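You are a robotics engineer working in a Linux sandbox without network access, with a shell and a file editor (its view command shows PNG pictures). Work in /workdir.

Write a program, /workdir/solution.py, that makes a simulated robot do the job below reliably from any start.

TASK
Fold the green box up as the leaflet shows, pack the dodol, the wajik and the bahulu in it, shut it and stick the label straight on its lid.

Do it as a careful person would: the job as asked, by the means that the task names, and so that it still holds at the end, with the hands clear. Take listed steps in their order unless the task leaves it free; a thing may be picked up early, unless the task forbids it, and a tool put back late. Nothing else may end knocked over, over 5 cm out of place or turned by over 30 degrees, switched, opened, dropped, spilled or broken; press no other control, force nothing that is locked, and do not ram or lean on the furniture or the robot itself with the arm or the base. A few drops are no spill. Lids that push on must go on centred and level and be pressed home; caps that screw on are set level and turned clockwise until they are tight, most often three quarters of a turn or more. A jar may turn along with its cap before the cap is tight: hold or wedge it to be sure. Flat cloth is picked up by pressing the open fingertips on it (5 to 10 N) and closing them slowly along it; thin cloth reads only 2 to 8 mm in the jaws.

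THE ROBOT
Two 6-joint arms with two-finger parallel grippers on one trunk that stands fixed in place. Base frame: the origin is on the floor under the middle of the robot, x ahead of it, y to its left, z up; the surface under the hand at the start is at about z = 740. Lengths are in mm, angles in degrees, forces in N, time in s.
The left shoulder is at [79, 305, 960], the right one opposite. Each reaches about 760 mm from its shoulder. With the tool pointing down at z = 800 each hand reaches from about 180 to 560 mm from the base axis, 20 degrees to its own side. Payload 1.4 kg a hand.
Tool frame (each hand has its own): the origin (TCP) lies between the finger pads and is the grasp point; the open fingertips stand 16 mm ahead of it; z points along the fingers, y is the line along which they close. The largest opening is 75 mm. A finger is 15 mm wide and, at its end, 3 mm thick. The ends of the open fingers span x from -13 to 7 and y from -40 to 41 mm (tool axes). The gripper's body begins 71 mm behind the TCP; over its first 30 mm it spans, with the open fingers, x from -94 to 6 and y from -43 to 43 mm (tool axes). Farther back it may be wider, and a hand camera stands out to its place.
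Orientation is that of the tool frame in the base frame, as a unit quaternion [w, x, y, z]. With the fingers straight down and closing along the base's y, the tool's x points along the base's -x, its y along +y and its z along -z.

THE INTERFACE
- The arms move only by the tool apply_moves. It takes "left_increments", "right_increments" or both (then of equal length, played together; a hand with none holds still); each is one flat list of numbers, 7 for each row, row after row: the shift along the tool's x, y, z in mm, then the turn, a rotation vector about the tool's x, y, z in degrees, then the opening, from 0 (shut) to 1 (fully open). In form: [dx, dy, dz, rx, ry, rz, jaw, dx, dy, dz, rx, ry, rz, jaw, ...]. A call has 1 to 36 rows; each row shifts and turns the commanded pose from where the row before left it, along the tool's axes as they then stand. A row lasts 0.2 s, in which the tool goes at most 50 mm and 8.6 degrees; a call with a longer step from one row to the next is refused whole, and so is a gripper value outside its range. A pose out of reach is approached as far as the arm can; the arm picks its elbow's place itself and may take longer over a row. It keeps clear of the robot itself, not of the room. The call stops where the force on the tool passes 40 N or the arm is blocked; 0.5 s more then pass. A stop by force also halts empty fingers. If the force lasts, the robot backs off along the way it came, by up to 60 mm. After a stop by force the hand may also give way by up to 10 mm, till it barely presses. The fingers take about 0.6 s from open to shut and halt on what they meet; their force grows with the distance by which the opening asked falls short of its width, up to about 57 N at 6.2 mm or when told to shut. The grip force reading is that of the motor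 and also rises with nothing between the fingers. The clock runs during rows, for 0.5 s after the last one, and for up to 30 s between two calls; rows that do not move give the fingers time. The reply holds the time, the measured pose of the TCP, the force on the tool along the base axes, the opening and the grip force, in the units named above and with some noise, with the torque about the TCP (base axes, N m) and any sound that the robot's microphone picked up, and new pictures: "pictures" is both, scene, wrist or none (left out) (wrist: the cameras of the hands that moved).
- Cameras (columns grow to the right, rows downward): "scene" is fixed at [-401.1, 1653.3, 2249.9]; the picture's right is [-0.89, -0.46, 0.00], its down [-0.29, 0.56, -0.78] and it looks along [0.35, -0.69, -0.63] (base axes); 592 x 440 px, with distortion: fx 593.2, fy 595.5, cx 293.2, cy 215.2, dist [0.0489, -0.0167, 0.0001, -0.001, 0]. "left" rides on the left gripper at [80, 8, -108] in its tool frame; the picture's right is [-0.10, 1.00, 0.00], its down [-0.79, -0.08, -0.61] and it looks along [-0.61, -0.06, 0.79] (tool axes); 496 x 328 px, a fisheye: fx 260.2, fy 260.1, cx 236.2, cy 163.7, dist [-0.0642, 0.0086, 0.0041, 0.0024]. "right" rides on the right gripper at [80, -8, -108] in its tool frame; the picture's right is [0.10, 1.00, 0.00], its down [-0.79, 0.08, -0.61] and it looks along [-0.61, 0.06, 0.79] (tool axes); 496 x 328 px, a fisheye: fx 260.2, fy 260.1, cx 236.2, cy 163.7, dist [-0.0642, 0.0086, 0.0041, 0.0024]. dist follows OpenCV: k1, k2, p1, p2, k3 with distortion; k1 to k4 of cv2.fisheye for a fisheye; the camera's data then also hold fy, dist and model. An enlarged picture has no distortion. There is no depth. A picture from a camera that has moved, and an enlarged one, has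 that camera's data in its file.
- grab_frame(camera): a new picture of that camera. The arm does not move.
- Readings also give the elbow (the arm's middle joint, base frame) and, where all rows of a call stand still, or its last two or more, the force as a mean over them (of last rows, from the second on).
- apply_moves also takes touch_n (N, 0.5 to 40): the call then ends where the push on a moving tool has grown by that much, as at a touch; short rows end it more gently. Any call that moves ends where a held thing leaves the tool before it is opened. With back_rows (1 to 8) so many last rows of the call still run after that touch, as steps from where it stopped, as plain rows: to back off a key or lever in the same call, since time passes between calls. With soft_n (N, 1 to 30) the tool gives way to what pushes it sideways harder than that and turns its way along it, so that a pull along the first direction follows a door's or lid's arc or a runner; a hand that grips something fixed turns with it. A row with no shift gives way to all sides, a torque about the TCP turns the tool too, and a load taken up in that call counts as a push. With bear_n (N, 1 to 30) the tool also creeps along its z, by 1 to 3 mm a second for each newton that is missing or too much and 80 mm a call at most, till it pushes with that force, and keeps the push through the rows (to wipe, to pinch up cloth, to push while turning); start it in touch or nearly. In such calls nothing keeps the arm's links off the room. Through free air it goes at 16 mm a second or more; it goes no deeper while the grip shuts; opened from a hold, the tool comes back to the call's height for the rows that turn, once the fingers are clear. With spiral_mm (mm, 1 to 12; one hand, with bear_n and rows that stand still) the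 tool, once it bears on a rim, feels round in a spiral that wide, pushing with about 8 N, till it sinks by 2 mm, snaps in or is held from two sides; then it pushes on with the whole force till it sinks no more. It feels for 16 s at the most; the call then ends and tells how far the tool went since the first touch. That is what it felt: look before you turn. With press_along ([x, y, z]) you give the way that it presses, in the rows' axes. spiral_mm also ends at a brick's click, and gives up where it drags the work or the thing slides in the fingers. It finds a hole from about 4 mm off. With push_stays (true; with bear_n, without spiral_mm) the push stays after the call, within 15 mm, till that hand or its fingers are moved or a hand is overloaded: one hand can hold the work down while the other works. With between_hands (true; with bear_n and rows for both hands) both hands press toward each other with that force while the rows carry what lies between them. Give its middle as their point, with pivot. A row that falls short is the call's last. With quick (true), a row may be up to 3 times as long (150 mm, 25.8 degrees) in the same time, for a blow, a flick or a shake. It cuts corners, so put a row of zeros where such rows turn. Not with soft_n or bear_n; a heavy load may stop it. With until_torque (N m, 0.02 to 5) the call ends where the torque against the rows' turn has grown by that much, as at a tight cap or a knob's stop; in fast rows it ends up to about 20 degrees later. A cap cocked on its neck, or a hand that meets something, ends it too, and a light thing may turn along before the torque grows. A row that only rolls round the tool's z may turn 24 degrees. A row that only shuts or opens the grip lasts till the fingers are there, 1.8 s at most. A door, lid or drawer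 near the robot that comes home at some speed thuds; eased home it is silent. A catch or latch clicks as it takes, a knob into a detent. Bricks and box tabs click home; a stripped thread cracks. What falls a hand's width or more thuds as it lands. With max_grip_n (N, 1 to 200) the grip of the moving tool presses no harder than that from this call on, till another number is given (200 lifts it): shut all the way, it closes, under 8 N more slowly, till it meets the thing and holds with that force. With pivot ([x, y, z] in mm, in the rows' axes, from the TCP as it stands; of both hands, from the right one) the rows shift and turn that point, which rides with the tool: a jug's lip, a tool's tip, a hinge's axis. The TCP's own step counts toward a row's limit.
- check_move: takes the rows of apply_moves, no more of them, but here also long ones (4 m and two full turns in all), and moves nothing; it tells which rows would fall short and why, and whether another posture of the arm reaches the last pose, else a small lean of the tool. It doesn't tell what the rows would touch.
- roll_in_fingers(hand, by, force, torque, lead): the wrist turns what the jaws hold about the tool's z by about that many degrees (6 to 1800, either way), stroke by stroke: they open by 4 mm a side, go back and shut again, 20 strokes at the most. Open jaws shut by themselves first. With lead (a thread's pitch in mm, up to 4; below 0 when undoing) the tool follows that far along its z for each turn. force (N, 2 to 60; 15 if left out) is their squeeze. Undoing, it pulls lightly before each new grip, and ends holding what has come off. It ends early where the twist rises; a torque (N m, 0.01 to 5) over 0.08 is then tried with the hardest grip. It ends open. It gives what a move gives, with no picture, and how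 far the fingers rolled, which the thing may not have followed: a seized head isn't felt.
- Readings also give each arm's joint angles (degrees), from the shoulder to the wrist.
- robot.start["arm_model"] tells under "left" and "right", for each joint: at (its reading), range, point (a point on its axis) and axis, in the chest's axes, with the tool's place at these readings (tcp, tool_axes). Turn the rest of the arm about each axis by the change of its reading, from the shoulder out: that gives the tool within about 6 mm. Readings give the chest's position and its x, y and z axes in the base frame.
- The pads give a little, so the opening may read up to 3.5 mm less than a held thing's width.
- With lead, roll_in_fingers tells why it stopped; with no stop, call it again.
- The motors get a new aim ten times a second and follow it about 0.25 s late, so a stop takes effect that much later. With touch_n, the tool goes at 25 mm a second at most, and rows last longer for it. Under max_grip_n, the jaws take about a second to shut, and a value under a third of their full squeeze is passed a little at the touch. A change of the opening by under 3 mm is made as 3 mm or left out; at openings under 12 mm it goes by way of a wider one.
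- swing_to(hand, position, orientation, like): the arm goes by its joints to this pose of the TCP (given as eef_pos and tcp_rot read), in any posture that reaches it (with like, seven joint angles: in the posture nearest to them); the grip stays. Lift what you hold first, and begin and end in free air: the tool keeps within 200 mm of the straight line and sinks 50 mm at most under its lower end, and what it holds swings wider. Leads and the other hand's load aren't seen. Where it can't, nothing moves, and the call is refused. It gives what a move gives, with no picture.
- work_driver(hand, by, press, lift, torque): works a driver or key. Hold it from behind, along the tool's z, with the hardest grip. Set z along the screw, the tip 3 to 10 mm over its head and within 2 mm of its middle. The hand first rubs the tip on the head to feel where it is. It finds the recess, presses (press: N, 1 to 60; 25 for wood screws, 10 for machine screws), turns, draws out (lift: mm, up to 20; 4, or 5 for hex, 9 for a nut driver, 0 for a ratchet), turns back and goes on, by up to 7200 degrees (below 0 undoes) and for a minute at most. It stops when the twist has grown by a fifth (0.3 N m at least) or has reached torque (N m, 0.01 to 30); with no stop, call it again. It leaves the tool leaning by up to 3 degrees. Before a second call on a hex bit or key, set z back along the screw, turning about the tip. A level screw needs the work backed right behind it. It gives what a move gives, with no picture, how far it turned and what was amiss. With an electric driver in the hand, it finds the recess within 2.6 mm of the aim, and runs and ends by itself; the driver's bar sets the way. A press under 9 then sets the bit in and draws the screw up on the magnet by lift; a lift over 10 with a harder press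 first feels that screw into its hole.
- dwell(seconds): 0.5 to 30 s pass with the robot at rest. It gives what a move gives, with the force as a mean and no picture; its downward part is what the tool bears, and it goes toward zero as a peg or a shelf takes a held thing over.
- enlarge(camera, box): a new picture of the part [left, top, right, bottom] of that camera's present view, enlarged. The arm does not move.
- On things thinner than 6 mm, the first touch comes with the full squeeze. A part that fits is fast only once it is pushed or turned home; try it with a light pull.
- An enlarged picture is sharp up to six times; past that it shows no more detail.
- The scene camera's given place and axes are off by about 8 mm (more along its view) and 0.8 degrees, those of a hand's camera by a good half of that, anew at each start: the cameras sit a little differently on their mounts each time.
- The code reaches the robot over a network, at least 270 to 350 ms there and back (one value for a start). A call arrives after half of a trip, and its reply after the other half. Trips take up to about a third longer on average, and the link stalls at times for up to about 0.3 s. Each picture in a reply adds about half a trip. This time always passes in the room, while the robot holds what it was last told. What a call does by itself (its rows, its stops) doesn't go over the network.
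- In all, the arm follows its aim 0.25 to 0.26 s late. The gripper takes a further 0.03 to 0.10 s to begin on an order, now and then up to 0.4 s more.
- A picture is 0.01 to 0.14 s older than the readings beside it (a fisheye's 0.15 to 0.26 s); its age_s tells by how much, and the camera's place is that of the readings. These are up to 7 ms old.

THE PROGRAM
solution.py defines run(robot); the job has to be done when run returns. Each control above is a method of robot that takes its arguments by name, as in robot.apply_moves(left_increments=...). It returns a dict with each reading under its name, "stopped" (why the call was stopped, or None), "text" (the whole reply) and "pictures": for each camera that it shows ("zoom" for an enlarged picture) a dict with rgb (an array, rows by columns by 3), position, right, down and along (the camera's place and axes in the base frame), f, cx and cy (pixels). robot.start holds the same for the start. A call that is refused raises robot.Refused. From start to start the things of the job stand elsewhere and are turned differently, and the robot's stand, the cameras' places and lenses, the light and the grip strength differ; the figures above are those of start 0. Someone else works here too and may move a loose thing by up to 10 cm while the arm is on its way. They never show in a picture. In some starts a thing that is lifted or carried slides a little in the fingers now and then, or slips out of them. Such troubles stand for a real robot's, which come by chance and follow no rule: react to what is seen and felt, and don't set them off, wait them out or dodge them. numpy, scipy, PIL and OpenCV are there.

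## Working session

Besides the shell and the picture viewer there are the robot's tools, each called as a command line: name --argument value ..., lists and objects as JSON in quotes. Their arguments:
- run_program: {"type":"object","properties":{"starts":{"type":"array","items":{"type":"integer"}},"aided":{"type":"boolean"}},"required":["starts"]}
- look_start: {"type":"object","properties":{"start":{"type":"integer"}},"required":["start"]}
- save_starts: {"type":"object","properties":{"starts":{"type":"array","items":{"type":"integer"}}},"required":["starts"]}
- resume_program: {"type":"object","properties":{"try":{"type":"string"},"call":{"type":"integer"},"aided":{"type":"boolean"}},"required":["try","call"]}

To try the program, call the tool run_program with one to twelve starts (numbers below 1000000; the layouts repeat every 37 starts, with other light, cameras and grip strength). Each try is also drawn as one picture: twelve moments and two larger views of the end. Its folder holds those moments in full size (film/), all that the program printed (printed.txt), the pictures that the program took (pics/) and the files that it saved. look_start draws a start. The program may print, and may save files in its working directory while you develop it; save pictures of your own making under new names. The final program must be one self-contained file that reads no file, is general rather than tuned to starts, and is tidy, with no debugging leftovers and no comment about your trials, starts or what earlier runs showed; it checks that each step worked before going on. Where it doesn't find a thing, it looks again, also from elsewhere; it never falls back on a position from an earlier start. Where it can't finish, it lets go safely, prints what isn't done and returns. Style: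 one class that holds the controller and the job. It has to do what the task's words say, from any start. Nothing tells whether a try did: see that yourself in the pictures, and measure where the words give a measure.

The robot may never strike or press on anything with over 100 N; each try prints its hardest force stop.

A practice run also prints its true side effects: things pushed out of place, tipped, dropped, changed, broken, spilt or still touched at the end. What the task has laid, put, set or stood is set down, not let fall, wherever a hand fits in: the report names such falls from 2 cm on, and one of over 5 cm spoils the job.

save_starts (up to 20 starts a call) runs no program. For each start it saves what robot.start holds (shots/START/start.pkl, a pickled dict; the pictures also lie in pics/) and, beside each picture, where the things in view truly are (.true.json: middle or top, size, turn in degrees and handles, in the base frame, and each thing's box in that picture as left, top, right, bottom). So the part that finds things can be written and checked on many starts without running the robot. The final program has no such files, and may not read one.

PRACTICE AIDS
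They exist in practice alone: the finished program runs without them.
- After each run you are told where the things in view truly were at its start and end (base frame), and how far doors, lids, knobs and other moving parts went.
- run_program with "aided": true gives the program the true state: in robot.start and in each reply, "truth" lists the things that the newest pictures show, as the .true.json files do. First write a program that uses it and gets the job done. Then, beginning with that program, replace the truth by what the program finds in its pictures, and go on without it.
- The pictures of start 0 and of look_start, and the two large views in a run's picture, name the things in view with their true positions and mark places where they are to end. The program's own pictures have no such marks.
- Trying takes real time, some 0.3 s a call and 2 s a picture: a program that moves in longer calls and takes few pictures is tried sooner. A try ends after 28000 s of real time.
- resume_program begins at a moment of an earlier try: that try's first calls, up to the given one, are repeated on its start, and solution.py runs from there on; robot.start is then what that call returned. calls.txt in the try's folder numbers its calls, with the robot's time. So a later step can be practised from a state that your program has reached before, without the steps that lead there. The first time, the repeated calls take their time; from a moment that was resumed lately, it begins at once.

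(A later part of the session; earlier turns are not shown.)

View /workdir/v/a.png

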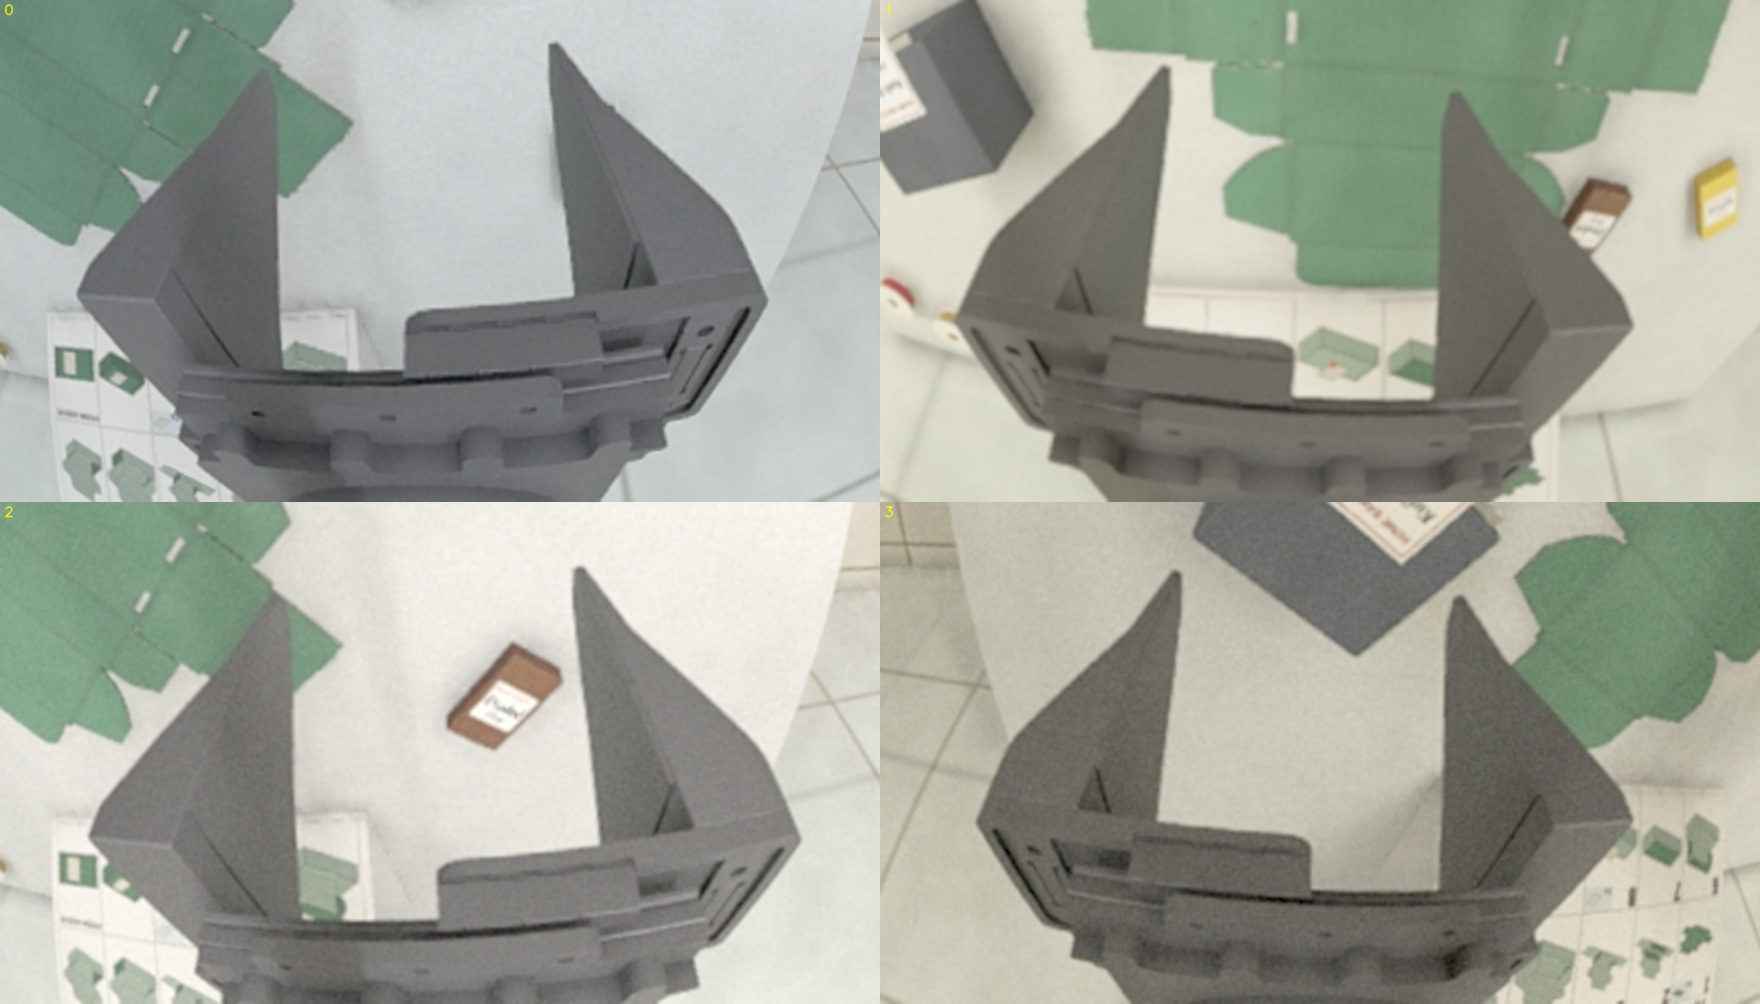

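```bash
mkdir -p /workdir/src && cd /workdir && cat > src/00_head.py <<'E'
"""Folds the gift box, packs the three sweets, shuts the lid and sticks the label on it.

Lengths are in mm, angles in degrees, forces in N. The box frame lies on the table under the
middle of the box's floor: x along the long side, y toward the lid, z up.
"""
from types import SimpleNamespace

import cv2
import numpy as np
from scipy.ndimage import map_coordinates
from scipy.spatial.transform import Rotation

HANDS = ("left", "right")
OTHER = {"left": "right", "right": "left"}
SIDE = {"left": 1, "right": -1}
X, Y, Z = np.eye(3)
TABLE = 740.0
TIP = 16.0
OPEN = 75.0


def sin(a):
    return np.sin(np.radians(a))


def cos(a):
    return np.cos(np.radians(a))


def wrap(a):
    return (a + 180) % 360 - 180


def norm(v):
    return np.linalg.norm(v, axis=-1)


def unit(v):
    v = np.asarray(v, float)
    return v / np.maximum(norm(v), 1e-9)[..., None]


def dot(a, b):
    return (a * b).sum(-1)


def pose(turn=np.eye(3), place=(0, 0, 0)):
    turn, place = np.asarray(turn, float), np.asarray(place, float)
    m = np.zeros(np.broadcast_shapes(turn.shape[:-2], place.shape[:-1]) + (4, 4))
    m[..., :3, :3], m[..., :3, 3], m[..., 3, 3] = turn, place, 1
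    return m


def shift(*v):
    return pose(place=v[0] if len(v) == 1 else v)


def spin(axis, angle):
    """Rotation matrices about an axis, or about rotation vectors if the angle is 1."""
    return Rotation.from_rotvec(np.asarray(angle, float)[..., None] * axis, degrees=True).as_matrix()


def swing(point, axis, angle):
    """The motion that turns about a line."""
    turn = spin(np.asarray(axis, float), angle)
    return pose(turn, point - turn @ point)


def inv(m):
    turn = np.swapaxes(m[..., :3, :3], -1, -2)
    return pose(turn, -(turn @ m[..., :3, 3:])[..., 0])


def carry(m, points):
    return np.asarray(points, float) @ np.swapaxes(m[..., :3, :3], -1, -2) + (
        m[..., None, :3, 3] if np.ndim(points) > 1 else m[..., :3, 3])


def motion(v):
    """A pose from six numbers: rotation vector, shift."""
    return pose(spin(v[..., :3], 1.0), v[..., 3:6])


def six(m):
    return np.concatenate([Rotation.from_matrix(m[..., :3, :3]).as_rotvec(degrees=True), m[..., :3, 3]], -1)


def planar(x, y, yaw, z=TABLE):
    return pose(spin(Z, yaw), np.stack(np.broadcast_arrays(x, y, z), -1))


def heading(m):
    return np.degrees(np.arctan2(m[..., 1, 0], m[..., 0, 0]))


def project(camera, points):
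    """Pixels of points that are given in the camera's own frame."""
    off = np.hypot(points[..., 0], points[..., 1]) + 1e-9
    k = camera.get("dist")
    if camera.get("model") == "fisheye":
        t = np.arctan2(off, points[..., 2])
        s = t * t
        scale = t * (1 + s * (k[0] + s * (k[1] + s * (k[2] + s * k[3])))) / off
    else:
        scale = 1 / np.maximum(points[..., 2], 1e-3)
        if k is not None:
            s = np.minimum((off * scale) ** 2, 2)
            scale = scale * (1 + s * (k[0] + s * (k[1] + s * k[4])))
    return points[..., :2] * scale[..., None] * (camera["f"], camera.get("fy", camera["f"])) + (
        camera["cx"], camera["cy"])


def camera_pose(camera):
    axes = np.c_[camera["right"], camera["down"], camera["along"]]
    return pose(Rotation.from_matrix(axes).as_matrix(), camera["position"])


def sample(image, pixels, outside=np.nan):
    return map_coordinates(image, [pixels[..., 1], pixels[..., 0]], order=1, cval=outside)


def dotted(line, gap):
    """Points spread along a polyline, and the line's direction at each."""
    points, ways = [], []
    for a, b in zip(line[:-1], line[1:]):
        n = int(norm(b - a) / gap + 0.3)
        points += [a + (b - a) * (k + 0.5) / n for k in range(n)]
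        ways += [unit(b - a)] * n
    return np.reshape(points, (-1, line.shape[1])), np.reshape(ways, (-1, line.shape[1]))


def peak(score, offsets, reach):
    """For each row, the place and height of the best peak, nearer ones preferred."""
    score = np.nan_to_num(score)
    inner = score[:, 1:-1]
    is_peak = (inner >= score[:, :-2]) & (inner > score[:, 2:])
    best = (inner * is_peak * np.exp(-0.5 * (offsets[1:-1] / reach) ** 2)).argmax(1) + 1
    row = np.arange(len(best))
    a, b, c = score[row, best - 1], score[row, best], score[row, best + 1]
    fine = 0.5 * (a - c) / np.minimum(a - 2 * b + c, -1e-9)
    return offsets[best] + (offsets[1] - offsets[0]) * np.clip(fine, -1, 1), b * is_peak[row, best - 1]
E
cat > /tmp/f2.py <<'E'
import sys,pickle; sys.path.insert(0,'/workdir')
exec(open('/workdir/src/00_head.py').read())
from scipy.optimize import least_squares
from mont import mont
np.set_printoptions(precision=1,suppress=True,linewidth=200)
def tp(r,h): q=r[h+'_tcp_rot']; return pose(Rotation.from_quat([*q[1:],q[0]]).as_matrix(),r[h+'_eef_pos'])
D=[]
for n in range(27):
    st=pickle.load(open(f'/workdir/shots/{n}/start.pkl','rb'))
    for h in HANDS: D.append((n,h,st['pictures'][h],inv(tp(st,h))@camera_pose(st['pictures'][h])))
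print(np.std([six(inv(D[0][3])@d[3]) for d in D[::2]],0), six(D[0][3]),set((d[2]['f'],d[2]['cx'],d[2]['rgb'].shape) for d in D))
c,M=D[0][2],D[0][3]
def back(u,ax,val):
    u=np.array(u)/2.2+(40,100)
    r=least_squares(lambda x:project(c,np.r_[x,1.])-u,[0,0]).x; d=M[:3,:3]@np.r_[r,1]; return M[:3,3]+d*(val-M[ax,3])/d[ax]
L=[[back(u,0,6) for u in [(78,294),(90,270),(122,232),(175,170),(215,128),(260,72)]]+[back((270,70),0,6)]+[back(u,1,-37.5) for u in [(277,105),(277,200),(278,280),(281,362)]],
   [back(u,1,37.5) for u in [(573,290),(560,170),(549,78)]]+[back(u,0,6) for u in [(549,45),(558,43),(598,98),(660,150),(725,208),(752,268),(767,300)]],
   [back(u,0,6) for u in [(287,371),(400,370)]],[back(u,0,6) for u in [(405,364),(406,320)]],[back(u,0,6) for u in [(418,311),(566,297)]]]
for l in L: print(np.array(l))
pickle.dump((D,[np.array(l) for l in L]),open('/tmp/fing.pkl','wb'))
E
python3 /tmp/f2.py
```

```text
[0.1 0.1 0.1 0.3 0.2 0.9] [ -28.4  -31.2   91.9   79.4    7.7 -108.5] {(260.2, 236.2, (328, 496, 3))}
[[  6.  -70.4 -53.7]
 [  6.  -70.  -47.2]
 [  6.  -65.9 -36.1]
 [  6.  -59.2 -16.2]
 [  6.  -53.3  -0.7]
 [  6.  -47.6  24.9]
 [  6.  -44.7  25.4]
 [  7.1 -37.5   5. ]
 [ -7.5 -37.5 -13.4]
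 [-18.4 -37.5 -29. ]
 [-29.2 -37.5 -45.1]]
[[-62.8  37.5  -4.3]
 [-42.2  37.5  28.9]
 [-22.3  37.5  53.3]
 [  6.   32.2  24.9]
 [  6.   34.8  25.7]
 [  6.   39.2  -1.8]
 [  6.   47.9 -22.2]
 [  6.   55.9 -40.8]
 [  6.   55.7 -55.8]
 [  6.   56.  -63. ]]
[[  6.  -21.6 -67.3]
 [  6.   -4.2 -67.1]]
[[  6.   -3.4 -66.1]
 [  6.   -3.5 -57.9]]
[[  6.   -1.6 -56.3]
 [  6.   21.8 -55.9]]
```

```bash
cd /workdir && cat > /tmp/f3.py <<'E'
import sys,pickle; sys.path.insert(0,'/workdir')
exec(open('/workdir/src/00_head.py').read())
from scipy.optimize import least_squares
from mont import mont
np.set_printoptions(precision=1,suppress=True,linewidth=200)
D,L0=pickle.load(open('/tmp/fing.pkl','rb'))
L=[np.array(l,float) for l in ([(6,-67,-54),(6,-66,-48),(6,-61,-37),(6,-54,-19),(6,-47,-5),(6,-40,16),(6,-37.5,16),(-6.5,-37.5,16),(-38,-37.5,-20),(-55,-37.5,-37)],
 [(-45,37.5,-27),(-38,37.5,-20),(-6.5,37.5,16),(6,37.5,16),(6,40,16),(6,45,-5),(6,53,-23),(6,60,-41),(6,59,-56),(6,59,-62)],
 [(6,-19,-67.3),(6,-2,-67.1)],[(6,-1,-66),(6,-1,-58)],[(6,1,-56),(6,24,-56)])]
def pts(L,cnt=None):
    if cnt is None: return [[max(1,int(norm(b-a)/2.5)) for a,b in zip(l[:-1],l[1:])] for l in L]
    P=[];W=[]
    for l,c in zip(L,cnt):
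        for a,b,n in zip(l[:-1],l[1:],c): P+=[a+(b-a)*(k+.5)/n for k in range(n)]; W+=[unit(b-a)]*n
    return np.array(P),np.array(W)
def match(c,M,P,W,reach,sg):
    g=cv2.GaussianBlur(c['rgb'][...,1].astype(np.float32),(0,0),.6)
    u=project(c,carry(inv(M),P)); t=unit(project(c,carry(inv(M),P+W*.2))-u); n=np.c_[t[:,1],-t[:,0]]*sg
    s=np.arange(-reach-4,reach+4.1,.5); G=sample(g,u[:,None]+n[:,None]*s[:,None])
    ins,out=G[:,:-12],G[:,12:]; dark=np.median(g[290:315,170:330])
    sc=(G[:,8:-4]-G[:,4:-8])*(ins<dark*1.6)*(out>1.35*ins)
    o,hh=peak(sc,s[6:-6],reach); return hh>12,u+n*o[:,None],n
def fit(d,P,W):
    n_,h,c,M0=d; sg=SIDE[h]; P=P*(1,sg,1); W=W*(1,sg,1); x=np.zeros(6)
    for reach in (20,14,8,4,2):
        ok,u,n=match(c,M0@motion(x),P,W,reach,sg)
        f=lambda x:dot(project(c,carry(inv(M0@motion(x)),P[ok]))-u[ok],n[ok])
        x=least_squares(lambda x:np.r_[f(x),x[:3]*.3,x[3:]*.05],x,loss='cauchy',f_scale=reach/5).x
    return x,ok,u,n,f(x)
cnt=pts(L); v0=np.vstack(L); cut=np.cumsum([len(l) for l in L])[:-1]; v=v0.copy()
wp=np.full(v0.shape,.15); wp[:,0]=.5
for i in (6,7,8,9,10,11,12,13): wp[i,1]=30
for i in (5,6,13,14): wp[i,0]=30; wp[i,2]=30
for it in range(3):
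    P,W=pts(np.split(v,cut),cnt); R=[fit(d,P,W) for d in D]; xs=np.array([r[0] for r in R])
    print('n',np.mean([r[1].sum() for r in R]),len(P),'med res',np.median(abs(np.concatenate([r[4] for r in R]))).round(2),'mean',xs[::2].mean(0),xs[1::2].mean(0),'sd',xs.std(0))
    def res(p):
        v=p[:v0.size].reshape(-1,3); xs=p[v0.size:].reshape(-1,6); P,W=pts(np.split(v,cut),cnt); Ms=motion(xs); o=[]
        for d,r,M in zip(D,R,Ms): ok=r[1]; o.append(dot(project(d[2],carry(inv(d[3]@M),P[ok]*(1,SIDE[d[1]],1)))-r[2][ok],r[3][ok]))
        return np.r_[np.concatenate(o),((v-v0)*wp).ravel(),(xs*(1,1,1,.2,.2,.1)).ravel()]
    from scipy.sparse import lil_matrix
    p=np.r_[v.ravel(),xs.ravel()]; m=len(res(p)); S=lil_matrix((m,len(p)),dtype=int); S[:,:v0.size]=1; k=0
    for i,r in enumerate(R): S[k:k+r[1].sum(),v0.size+6*i:v0.size+6*i+6]=1; k+=r[1].sum()
    for i in range(xs.size): S[m-xs.size+i,v0.size+i]=1
    from scipy.optimize._numdiff import approx_derivative
    for gn in range(6):
        r0=res(p); Jm=approx_derivative(res,p,method='2-point',sparsity=S,abs_step=1e-4).toarray(); w=np.ones(m); w[:k]=1/(1+(r0[:k]/(1.5 if gn<3 else .5))**2)
        p=p-np.linalg.solve(Jm.T@(Jm*w[:,None]),Jm.T@(w*r0))
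    v=p[:v0.size].reshape(-1,3)
P,W=pts(np.split(v,cut),cnt); R=[fit(d,P,W) for d in D]; xs=np.array([r[0] for r in R])
print('med res',np.median(abs(np.concatenate([r[4] for r in R]))).round(2),'mean',xs[::2].mean(0),xs[1::2].mean(0),'sd',xs.std(0))
for l in np.split(v,cut): print([tuple(float(a) for a in p.round(1)) for p in l])
print([ (int(r[1].sum()),float(np.median(abs(r[4])).round(2))) for r in R]); print(xs[18:20])
ims=[]
for i in (0,19,20,29):
    d=D[i]; im=cv2.resize(d[2]['rgb'][...,::-1],None,fx=2.2,fy=2.2,interpolation=cv2.INTER_CUBIC)
    for u,ok in zip(project(d[2],carry(inv(d[3]@motion(xs[i])),P*(1,SIDE[d[1]],1))),R[i][1]): cv2.circle(im,tuple(((u+.5)*2.2-.5).round().astype(int)),2,(0,0,255) if ok else (255,0,0),-1)
    ims.append(im[220:,88:968])
mont(ims,'/workdir/v/a.png',2,.8)
E
time python3 /tmp/f3.py
```

```text
n 115.75925925925925 137 med res 0.57 mean [-0.1  3.  -0.5 -8.6 -4.8  4.8] [ 0.1 -2.9  0.3  8.9 -4.7  4. ] sd [ 0.6  3.5  1.2 10.5  3.   6.2]
n 127.07407407407408 137 med res 0.22 mean [-0.1  0.6 -0.2 -2.  -0.   0.4] [-0.1 -0.2  0.2  1.8 -0.4 -0.6] sd [0.3 0.5 0.3 3.5 2.6 5.7]
n 126.48148148148148 137 med res 0.12 mean [ 0.   0.2  0.  -0.5 -0.  -0. ] [ 0.1  0.3 -0.   0.3 -0.4 -0.9] sd [0.3 0.3 0.3 3.2 2.5 5.7]
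med res 0.11 mean [ 0.1  0.2 -0.  -0.6  0.1  0.2] [ 0.1  0.3  0.   0.4 -0.3 -0.7] sd [0.3 0.3 0.3 3.1 2.5 5.6]
[(6.5, -62.0, -57.7), (7.4, -61.1, -54.0), (7.4, -55.1, -39.3), (7.1, -47.6, -20.7), (6.7, -44.4, -11.6), (6.0, -40.2, 16.0), (6.0, -37.5, 16.0), (-7.3, -37.5, 15.7), (-37.1, -37.5, -26.8), (-53.2, -37.5, -50.6)]
[(-43.0, 37.5, -40.9), (-36.4, 37.5, -30.3), (-8.8, 37.5, 13.9), (6.0, 37.5, 16.0), (6.0, 40.2, 16.0), (7.2, 44.4, -12.6), (7.6, 49.8, -26.7), (7.1, 59.8, -49.7), (6.4, 60.6, -63.3), (6.4, 60.4, -62.7)]
[(2.3, -17.9, -71.3), (2.3, -1.0, -71.3)]
[(5.8, 3.1, -65.4), (5.8, 0.4, -57.8)]
[(8.4, 3.1, -64.4), (8.5, 21.0, -64.4)]
[(123, 0.13), (113, 0.1), (123, 0.11), (129, 0.1), (126, 0.14), (120, 0.18), (124, 0.15), (104, 0.15), (128, 0.07), (114, 0.13), (127, 0.11), (125, 0.14), (128, 0.1), (128, 0.1), (127, 0.1), (120, 0.11), (126, 0.11), (122, 0.13), (131, 0.12), (127, 0.12), (126, 0.12), (127, 0.14), (128, 0.1), (130, 0.11), (123, 0.09), (121, 0.1), (132, 0.11), (131, 0.12), (128, 0.09), (128, 0.09), (115, 0.11), (126, 0.11), (132, 0.11), (123, 0.16), (126, 0.13), (128, 0.1), (131, 0.11), (122, 0.1), (118, 0.11), (123, 0.11), (120, 0.12), (126, 0.11), (130, 0.14), (123, 0.09), (124, 0.11), (130, 0.13), (129, 0.14), (118, 0.12), (130, 0.11), (119, 0.11), (125, 0.1), (130, 0.1), (126, 0.09), (130, 0.12)]
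[[ 0.   0.5  0.   5.   2.6  7.6]
 [ 0.1  0.1 -0.5 -0.1  0.  -5.2]]
real	0m13.938s
user	0m15.892s
sys	0m0.248s
```

View /workdir/v/a.png

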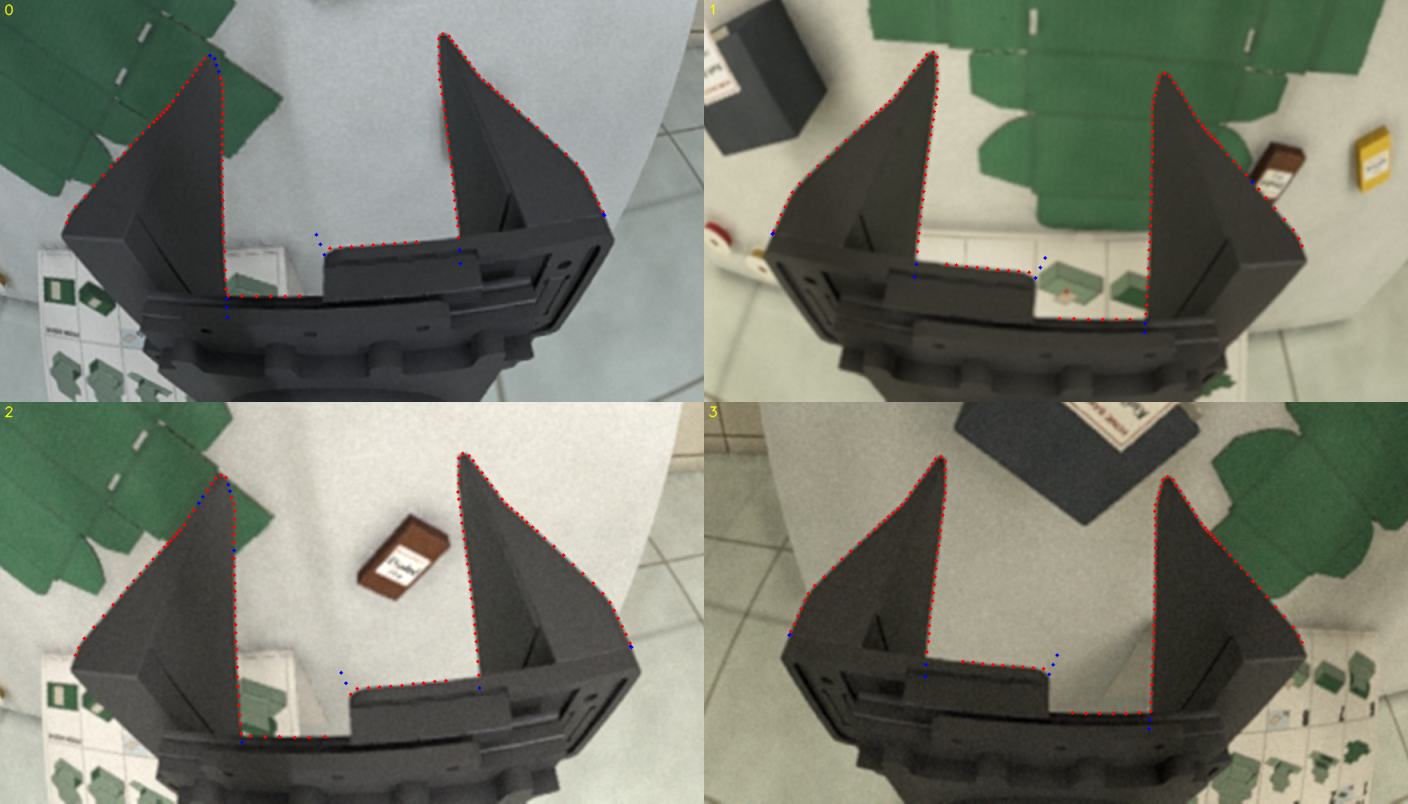

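```bash
cd /workdir && cat > /tmp/f4.py <<'E'
import sys; sys.path.insert(0,'/workdir')
import lib0; from vis0 import *
print=lib0._p
from mont import mont
L=pickle.load(open('/workdir/runs/005_start9/log.pkl','rb'))
B=T(rot('z',-86.4),(311,24,743)); ims=[]
Z=[e['pictures']['zoom'] for e in L if 'zoom' in e.get('pictures',{})]
def rect(c,x0,x1,y0,y1,k=6):
    M,good,r,u,n=fit(c,inv(camT(c))@B,rads=(40,25,18,12,8,5,3,2,2)); print(good.sum(),np.median(abs(r)))
    xs,ys=np.meshgrid(np.arange(x0,x1,1/k),np.arange(y1,y0,-1/k)); U=project(local(c),ap(M,np.stack([xs,ys,0*xs],-1))).astype(np.float32)
    im=cv2.remap(c['rgb'][...,::-1],U[...,0],U[...,1],cv2.INTER_CUBIC)
    for x in range(x0,x1,10): im[::6,(x-x0)*k]=(0,255,255); cv2.putText(im,str(x),((x-x0)*k,30),0,.4,(0,0,255))
    for y in range(y1,y0,-10): im[(y1-y)*k,::6]=(0,255,255); cv2.putText(im,str(y),(2,(y1-y)*k),0,.4,(0,0,255))
    for p in full(HALF): cv2.circle(im,(int((p[0]-x0)*k),int((y1-p[1])*k)),2,(255,0,0),-1)
    return im
mont([rect(Z[2],70,245,-125,60,5),rect(Z[1],-20,155,-125,60,5)],'/workdir/v/a.png',2,1)
E
python3 /tmp/f4.py
```

```text
59 0.1200878282560387
120 0.20981720233666667
```

View /workdir/v/a.png

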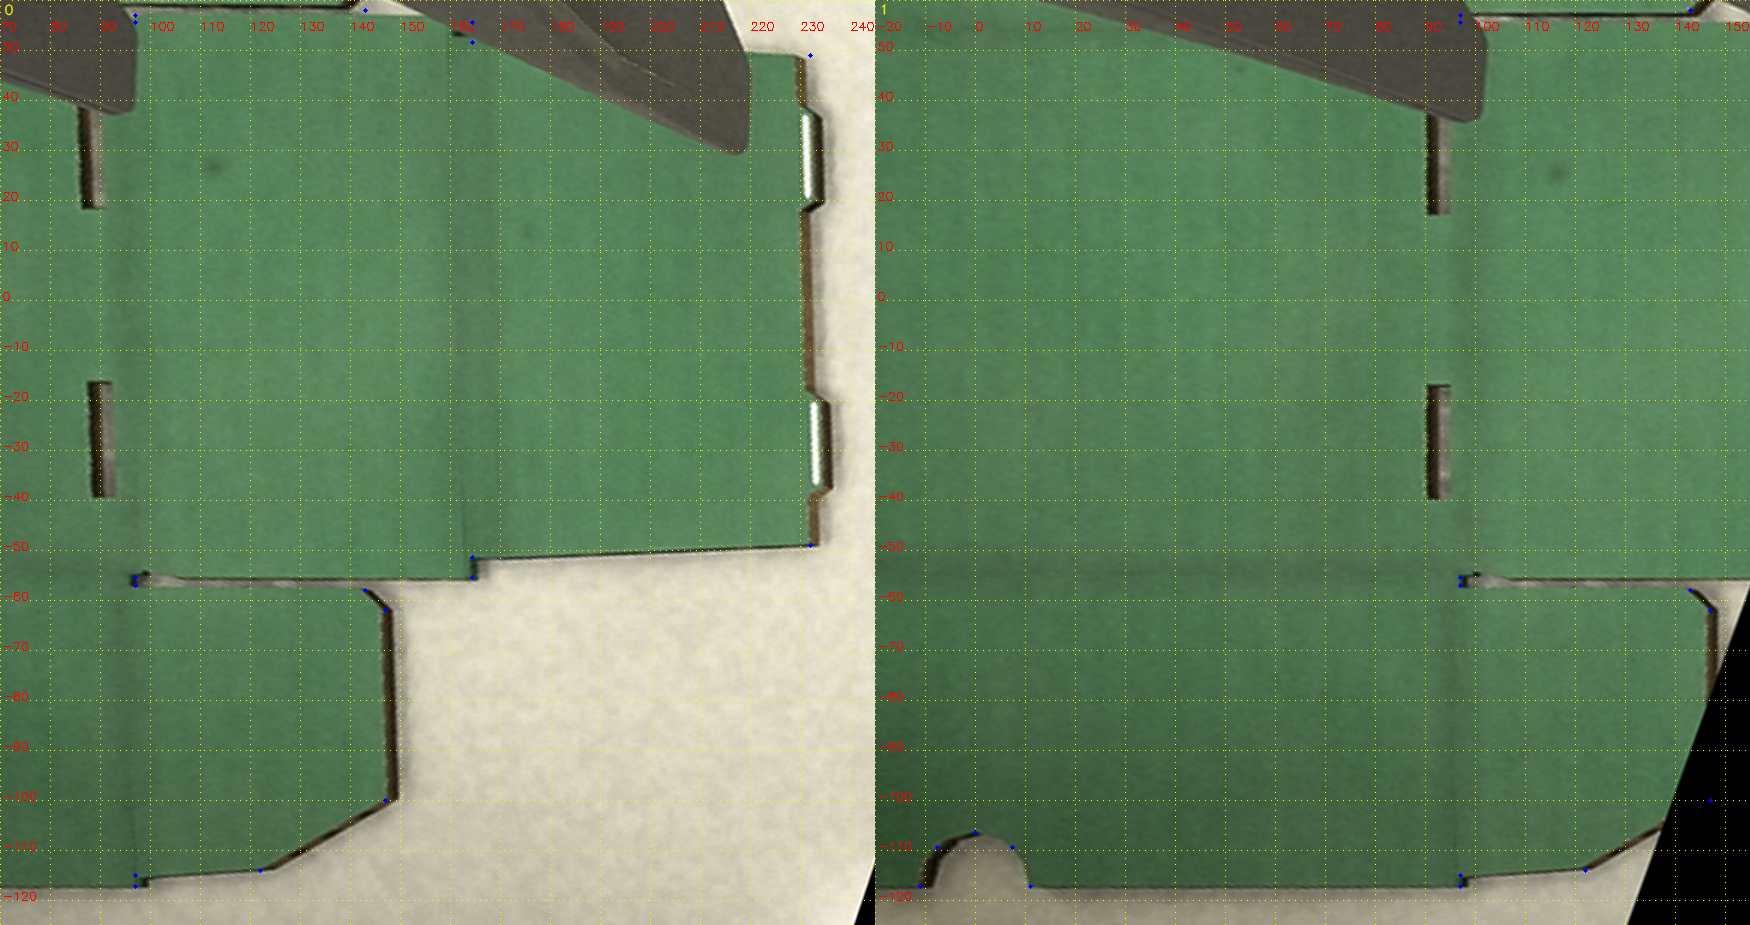

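```bash
cd /workdir && cat > src/01_const.py <<'E'


# The blank, lying flat. Each panel: its parent, the way in which it extends from its crease,
# the crease's distance from the middle along that way, and its outline from crease end to crease end.
HALF_CARD = 1.5
FLOOR_X, FLOOR_Y, WALL = 98.3, 54.1, 63.1
EAR = [(95, 57), (143, 58), (147, 62), (147, 100), (122, 114), (95, 115.2)]
MIDDLE_PANELS = {
    "front": ("floor", -Y, 54.1, [(-97, -54.1), (-97, -117.3), (-11, -117.3), (-7.5, -109.5), (0, -106.5),
                                  (7.5, -109.5), (11, -117.3), (97, -117.3), (97, -54.1)]),
    "back": ("floor", Y, 54.1, [(97, 54.1), (97, 117.2), (-97, 117.2), (-97, 54.1)]),
    "lid": ("back", Y, 117.2, [(88, 117.2), (88, 221.8), (-88, 221.8), (-88, 117.2)]),
    "tuck": ("lid", Y, 221.8, [(83.5, 221.8), (83.5, 262), (81, 271), (75, 277), (67, 280), (-67, 280),
                               (-75, 277), (-81, 271), (-83.5, 262), (-83.5, 221.8)]),
}
SIDE_PANELS = {
    "front ear": ("front", 95, [(x, -y) for x, y in EAR[::-1]]),
    "back ear": ("back", 95, EAR),
    "outer": ("floor", 98.3, [(98.3, -55.5), (161.3, -55.5), (161.3, 55.5), (98.3, 55.5)]),
    "top": ("outer", 161.3, [(161.3, -53.5), (168.1, -53.5), (168.1, 53.5), (161.3, 53.5)]),
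    "inner": ("top", 168.1, [(168.1, -51.5), (232, -49), (232, 49), (168.1, 51.5)]),
    "wing": ("lid", 87, [(87, 118), (100, 123), (115, 132), (130, 146), (143.5, 165), (143.5, 197), (87, 216.8)]),
}
SLOT = [(89, 17), (89, 39.5), (94, 39.5), (94, 17), (89, 17)]

# The left gripper's outline as its camera sees it when it is open, from the fingertips.
GRIPPER_OUTLINE = [
    [(6.5, -62, -73.7), (7.4, -61.1, -70), (7.4, -55.1, -55.3), (7.1, -47.6, -36.7), (6.7, -44.4, -27.6),
     (6, -40.2, 0), (6, -37.5, 0), (-7.3, -37.5, -0.3), (-37.1, -37.5, -42.8), (-48.4, -37.5, -59.5)],
    [(-36.4, 37.5, -46.3), (-8.8, 37.5, -2.1), (6, 37.5, 0), (6, 40.2, 0), (7.2, 44.4, -28.6),
     (7.6, 49.8, -42.7), (7.1, 59.8, -65.7), (6.4, 60.6, -79.3)],
    [(2.3, -17.9, -87.3), (2.3, -1, -87.3)],
    [(8.4, 3.1, -80.4), (8.5, 21, -80.4)],
]

# The arms: stiffness (N m per degree) and dead band from friction (degrees) of each joint.
STIFFNESS = np.radians([80, 80, 80, 10, 10, 10])
DEAD_BAND = np.array([0.22, 0.9, 0.62, 0.63, 0.48, 0.5])
# What is learnt about an arm: joint offsets, pose of its base, pose of its camera, give under load.
ARM_MEAN = np.r_[np.zeros(18), 0, 0, -0.5, 1.1, 0.9, 0]
ARM_SPREAD = np.r_[np.full(6, 3.0), 1, 1, 1, 15, 15, 8, 0.4, 0.4, 0.4, 4, 4, 6, 0.01, 0.2, 0.3, 0.5, 0.5, 0.5]
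LOOK_NOISE = np.r_[np.full(3, 0.15), np.full(3, 0.7)]
PLATE = (np.array([-150, -600, 801]), np.array([151, 600, 864]))


class Snag(Exception):
    """A step that did not go as planned."""


def to(goal=None, **more):
    """A waypoint: goal (pose of the fingertips), force, at (where it acts), jaw, step, rows."""
    return dict(more, goal=goal)


def hand_pose(tip, along, x, at=(0, 0, 0)):
    """The pose with the fingers along a way, the camera toward x and the hand's point `at` on `tip`."""
    along = unit(along)
    x = unit(np.asarray(x, float) - along * dot(along, np.asarray(x, float)))
    return pose(np.c_[x, np.cross(along, x), along], tip) @ shift(-np.asarray(at, float))


def box_distance(points, low, high):
    gap = np.maximum(low - points, points - high)
    return norm(np.maximum(gap, 0)) + np.minimum(gap.max(-1), 0)


class Packer:
    """The controller of the two arms, and the job."""
E
cat > src/10_arm.py <<'E'

    def __init__(self, robot):
        self.robot = robot
        self.reply = robot.start
        self.arms = {h: self.read_arm(h) for h in HANDS}
        self.build_blank()
        self.build_gripper()
        self.angles = dict.fromkeys(self.panels, 0.0)
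        self.box_places = []
        self.looks = []
        self.obstacles = {}
        self.sweets = {}
        for h in HANDS:
            self.resync(h)

    # ---------------------------------------------------------------- kinematics

    def read_arm(self, h):
        model = self.robot.start["arm_model"][h]
        used = [0, 1, 3, 4, 5, 6]
        chest = np.array(self.robot.start["chest position"]).round(-1)
        a = SimpleNamespace(at=np.array(model["at"])[used], range=np.array(model["range"])[used],
                            points=np.array(model["point"])[used] + chest,
                            axes=unit(np.array(model["axis"])[used]))
        a.tool = pose(Rotation.from_matrix(np.transpose(model["tool_axes"])).as_matrix(),
                      model["tcp"] + chest) @ shift(0, 0, TIP)
        a.cross = np.cross(np.eye(3), a.axes[:, None])
        a.wrist = a.points[5] + a.axes[5] * dot(a.points[4] - a.points[5], a.axes[5])
        a.ahead = np.cross(a.axes[1], Z) * np.sign(dot(np.cross(a.axes[1], Z), a.points[1] - a.points[0]))
        a.mount = inv(self.read_pose(h)) @ camera_pose(self.robot.start["pictures"][h])
        a.learnt, a.mean, a.weight = ARM_MEAN.copy(), ARM_MEAN.copy(), np.diag(ARM_SPREAD ** -2.0)
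        a.jaw = self.reply[h + "_grip_width"]
        return a

    def read_pose(self, h):
        w, x, y, z = self.reply[h + "_tcp_rot"]
        return pose(Rotation.from_quat([x, y, z, w]).as_matrix(), self.reply[h + "_eef_pos"]) @ shift(0, 0, TIP)

    @staticmethod
    def chain(a, q):
        """Fingertip poses, joint points and joint axes for rows of joint angles."""
        turn, place = np.broadcast_to(np.eye(3), q.shape[:-1] + (3, 3)), np.zeros(3)
        s, c = sin(q - a.at)[..., None, None], cos(q - a.at)[..., None, None]
        points, axes = [], []
        for i, k in enumerate(a.cross):
            axes.append(turn @ a.axes[i])
            points.append(turn @ a.points[i] + place)
            turn = turn @ (np.eye(3) + s[..., i, :, :] * k + (1 - c[..., i, :, :]) * (k @ k))
            place = points[-1] - turn @ a.points[i]
        return pose(turn, place) @ a.tool, np.stack(points, -2), np.stack(axes, -2)

    def solve(self, a, goal):
        """Joint angles for fingertip poses, and how many degrees they stay within the arm's reach."""
        def signed(u, v, axis):
            return np.degrees(np.arctan2(dot(np.cross(u, v), axis), dot(u, v) - dot(u, axis) * dot(v, axis)))

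        def flat(v, ahead=a.ahead):
            return dot(v, ahead) + 1j * v[..., 2]

        wrist = goal[..., :3, :3] @ carry(inv(a.tool), a.wrist) + goal[..., :3, 3]
        ahead = unit((wrist - a.points[0]) * (1, 1, 0))
        roll = goal[..., :3, :3] @ (a.tool[:3, :3].T @ a.axes[5])
        pitch = np.angle(flat(roll, ahead) / flat(a.axes[5]))
        upper, fore = flat(a.points[2] - a.points[1]), flat(a.points[3] - a.points[2])
        reach = (flat(wrist - a.points[0], ahead) - flat(a.points[1] - a.points[0])
                 - flat(a.wrist - a.points[3]) * np.exp(1j * pitch))
        inner = (abs(reach) ** 2 - abs(upper) ** 2 - abs(fore) ** 2) / (2 * abs(upper * fore))
        elbow = -np.arccos(np.clip(inner, -1, 1)) - np.angle(fore / upper)
        shoulder = np.angle(reach / (upper + fore * np.exp(1j * elbow)))
        sense = a.axes[1:4] @ np.cross(a.ahead, Z)
        q = np.zeros(goal.shape[:-2] + (6,)) + a.at
        q[..., 0] += signed(a.ahead, ahead, a.axes[0])
        q[..., 1:4] += np.degrees(np.stack([shoulder, elbow, pitch - shoulder - elbow], -1)) * np.sign(sense)
        q[..., 3] = wrap(q[..., 3])
        axes = self.chain(a, q)[2]
        q[..., 4] += signed(axes[..., 5, :], roll, axes[..., 4, :])
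        tool, _, axes = self.chain(a, q)
        q[..., 5] = wrap(q[..., 5] + signed(tool[..., :3, 0], goal[..., :3, 0], axes[..., 5, :]))
        spare = np.minimum(q - a.range[:, 0], a.range[:, 1] - q).min(-1)
        return q, np.minimum(np.minimum(spare, 162 - q[..., 2]), (0.95 - inner) * 200)

    def torques(self, a, q, force=None, at=None):
        """Joint torques (N m): of the arm's own weight, or of a force at a point of the hand."""
        tool, points, axes = self.chain(a, q)
        if force is not None:
            point = (tool[..., :3, :3] @ at[..., None])[..., 0] + tool[..., :3, 3]
            return dot(np.cross(point[..., None, :] - points, force[..., None, :]), axes) / 1000
        masses = ((1.2, points[..., 1:3, :].mean(-2), 1), (1.0, points[..., 2:4, :].mean(-2), 2),
                  (0.4, points[..., 4, :], 3), (1.0, carry(tool, (-40, 0, -126)), 5))
        return sum(dot(np.cross(centre[..., None, :] - points, -9.81 * mass * Z), axes) * (np.arange(6) <= link)
                   for mass, centre, link in masses) / 1000

    @staticmethod
    def base(a, learnt):
        return shift(a.points[0]) @ motion(learnt[6:12]) @ shift(-a.points[0])

    def true_pose(self, a, q, load, learnt):
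        """Where the fingertips truly are when the motors read q under these torques."""
        return self.base(a, learnt) @ self.chain(a, q + learnt[:6] + learnt[18:] * load)[0]

    def motor_angles(self, h, goal, push=0.0):
        """The readings at which the fingertips truly are at these poses, and the reach to spare."""
        a = self.arms[h]
        true, spare = self.solve(a, inv(self.base(a, a.learnt)) @ goal)
        q = true - a.learnt[:6]
        q = q - a.learnt[18:] * (self.torques(a, q) - push)
        return q, np.minimum(spare, np.minimum(q - a.range[:, 0], a.range[:, 1] - q).min(-1))

    def joints(self, h):
        return self.solve(self.arms[h], self.read_pose(h))[0]

    def where(self, h):
        """The true pose of the fingertips now."""
        a, q = self.arms[h], self.joints(h)
        return self.true_pose(a, q, self.torques(a, q) - self.torques(a, q, a.force, a.contact), a.learnt)

    def width(self, h):
        return self.reply[h + "_grip_width"]

    # ---------------------------------------------------------------- moving

    def resync(self, h):
        """Takes the hand's present pose for what it was last told."""
        a = self.arms[h]
        a.force, a.contact, a.sense = np.zeros(3), np.zeros(3), np.zeros(6)
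        a.told, a.q, a.goal = self.read_pose(h), self.joints(h), self.where(h)

    def expand(self, h, ways, step):
        """Rows (pose, force, contact point, jaw) that lead the hand through the waypoints."""
        a = self.arms[h]
        goal, force, contact, jaw, rows = a.goal, a.force, a.contact, a.jaw, []
        for way in ways if isinstance(ways, list) else [ways]:
            way = way if isinstance(way, dict) else to(way)
            end = goal if way["goal"] is None else way["goal"]
            end_force, end_contact = (np.asarray(way.get(k, v), float) for k, v in (("force", force), ("at", contact)))
            jaw, turn = way.get("jaw", jaw), six(inv(goal) @ end)[:3]
            line = end[:3, 3] - goal[:3, 3]
            n = max(way.get("rows", 1), int(np.ceil(max(norm(line) / way.get("step", step), norm(turn) / 7.5) - 1e-6)))
            for t in np.arange(1, n + 1) / n:
                rows.append((pose(goal[:3, :3] @ spin(turn, t), goal[:3, 3] + line * t),
                             force + (end_force - force) * t, contact + (end_contact - contact) * t, jaw))
            goal, force, contact = end, end_force, end_contact
        return rows

    def move(self, plans, step=30, **options):
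        """Leads one hand or both through their waypoints, allowing for friction and for the soft joints."""
        plans = {h: self.expand(h, ways, step) for h, ways in plans.items()}
        solved = {}
        for h, rows in plans.items():
            goals, forces, contacts, _ = map(np.array, zip(*rows))
            push = self.torques(self.arms[h], self.motor_angles(h, goals)[0], forces, contacts)
            q, spare = self.motor_angles(h, goals, push)
            if spare.min() < -1.5:
                raise Snag(f"the {h} hand can't reach there")
            solved[h] = q, push
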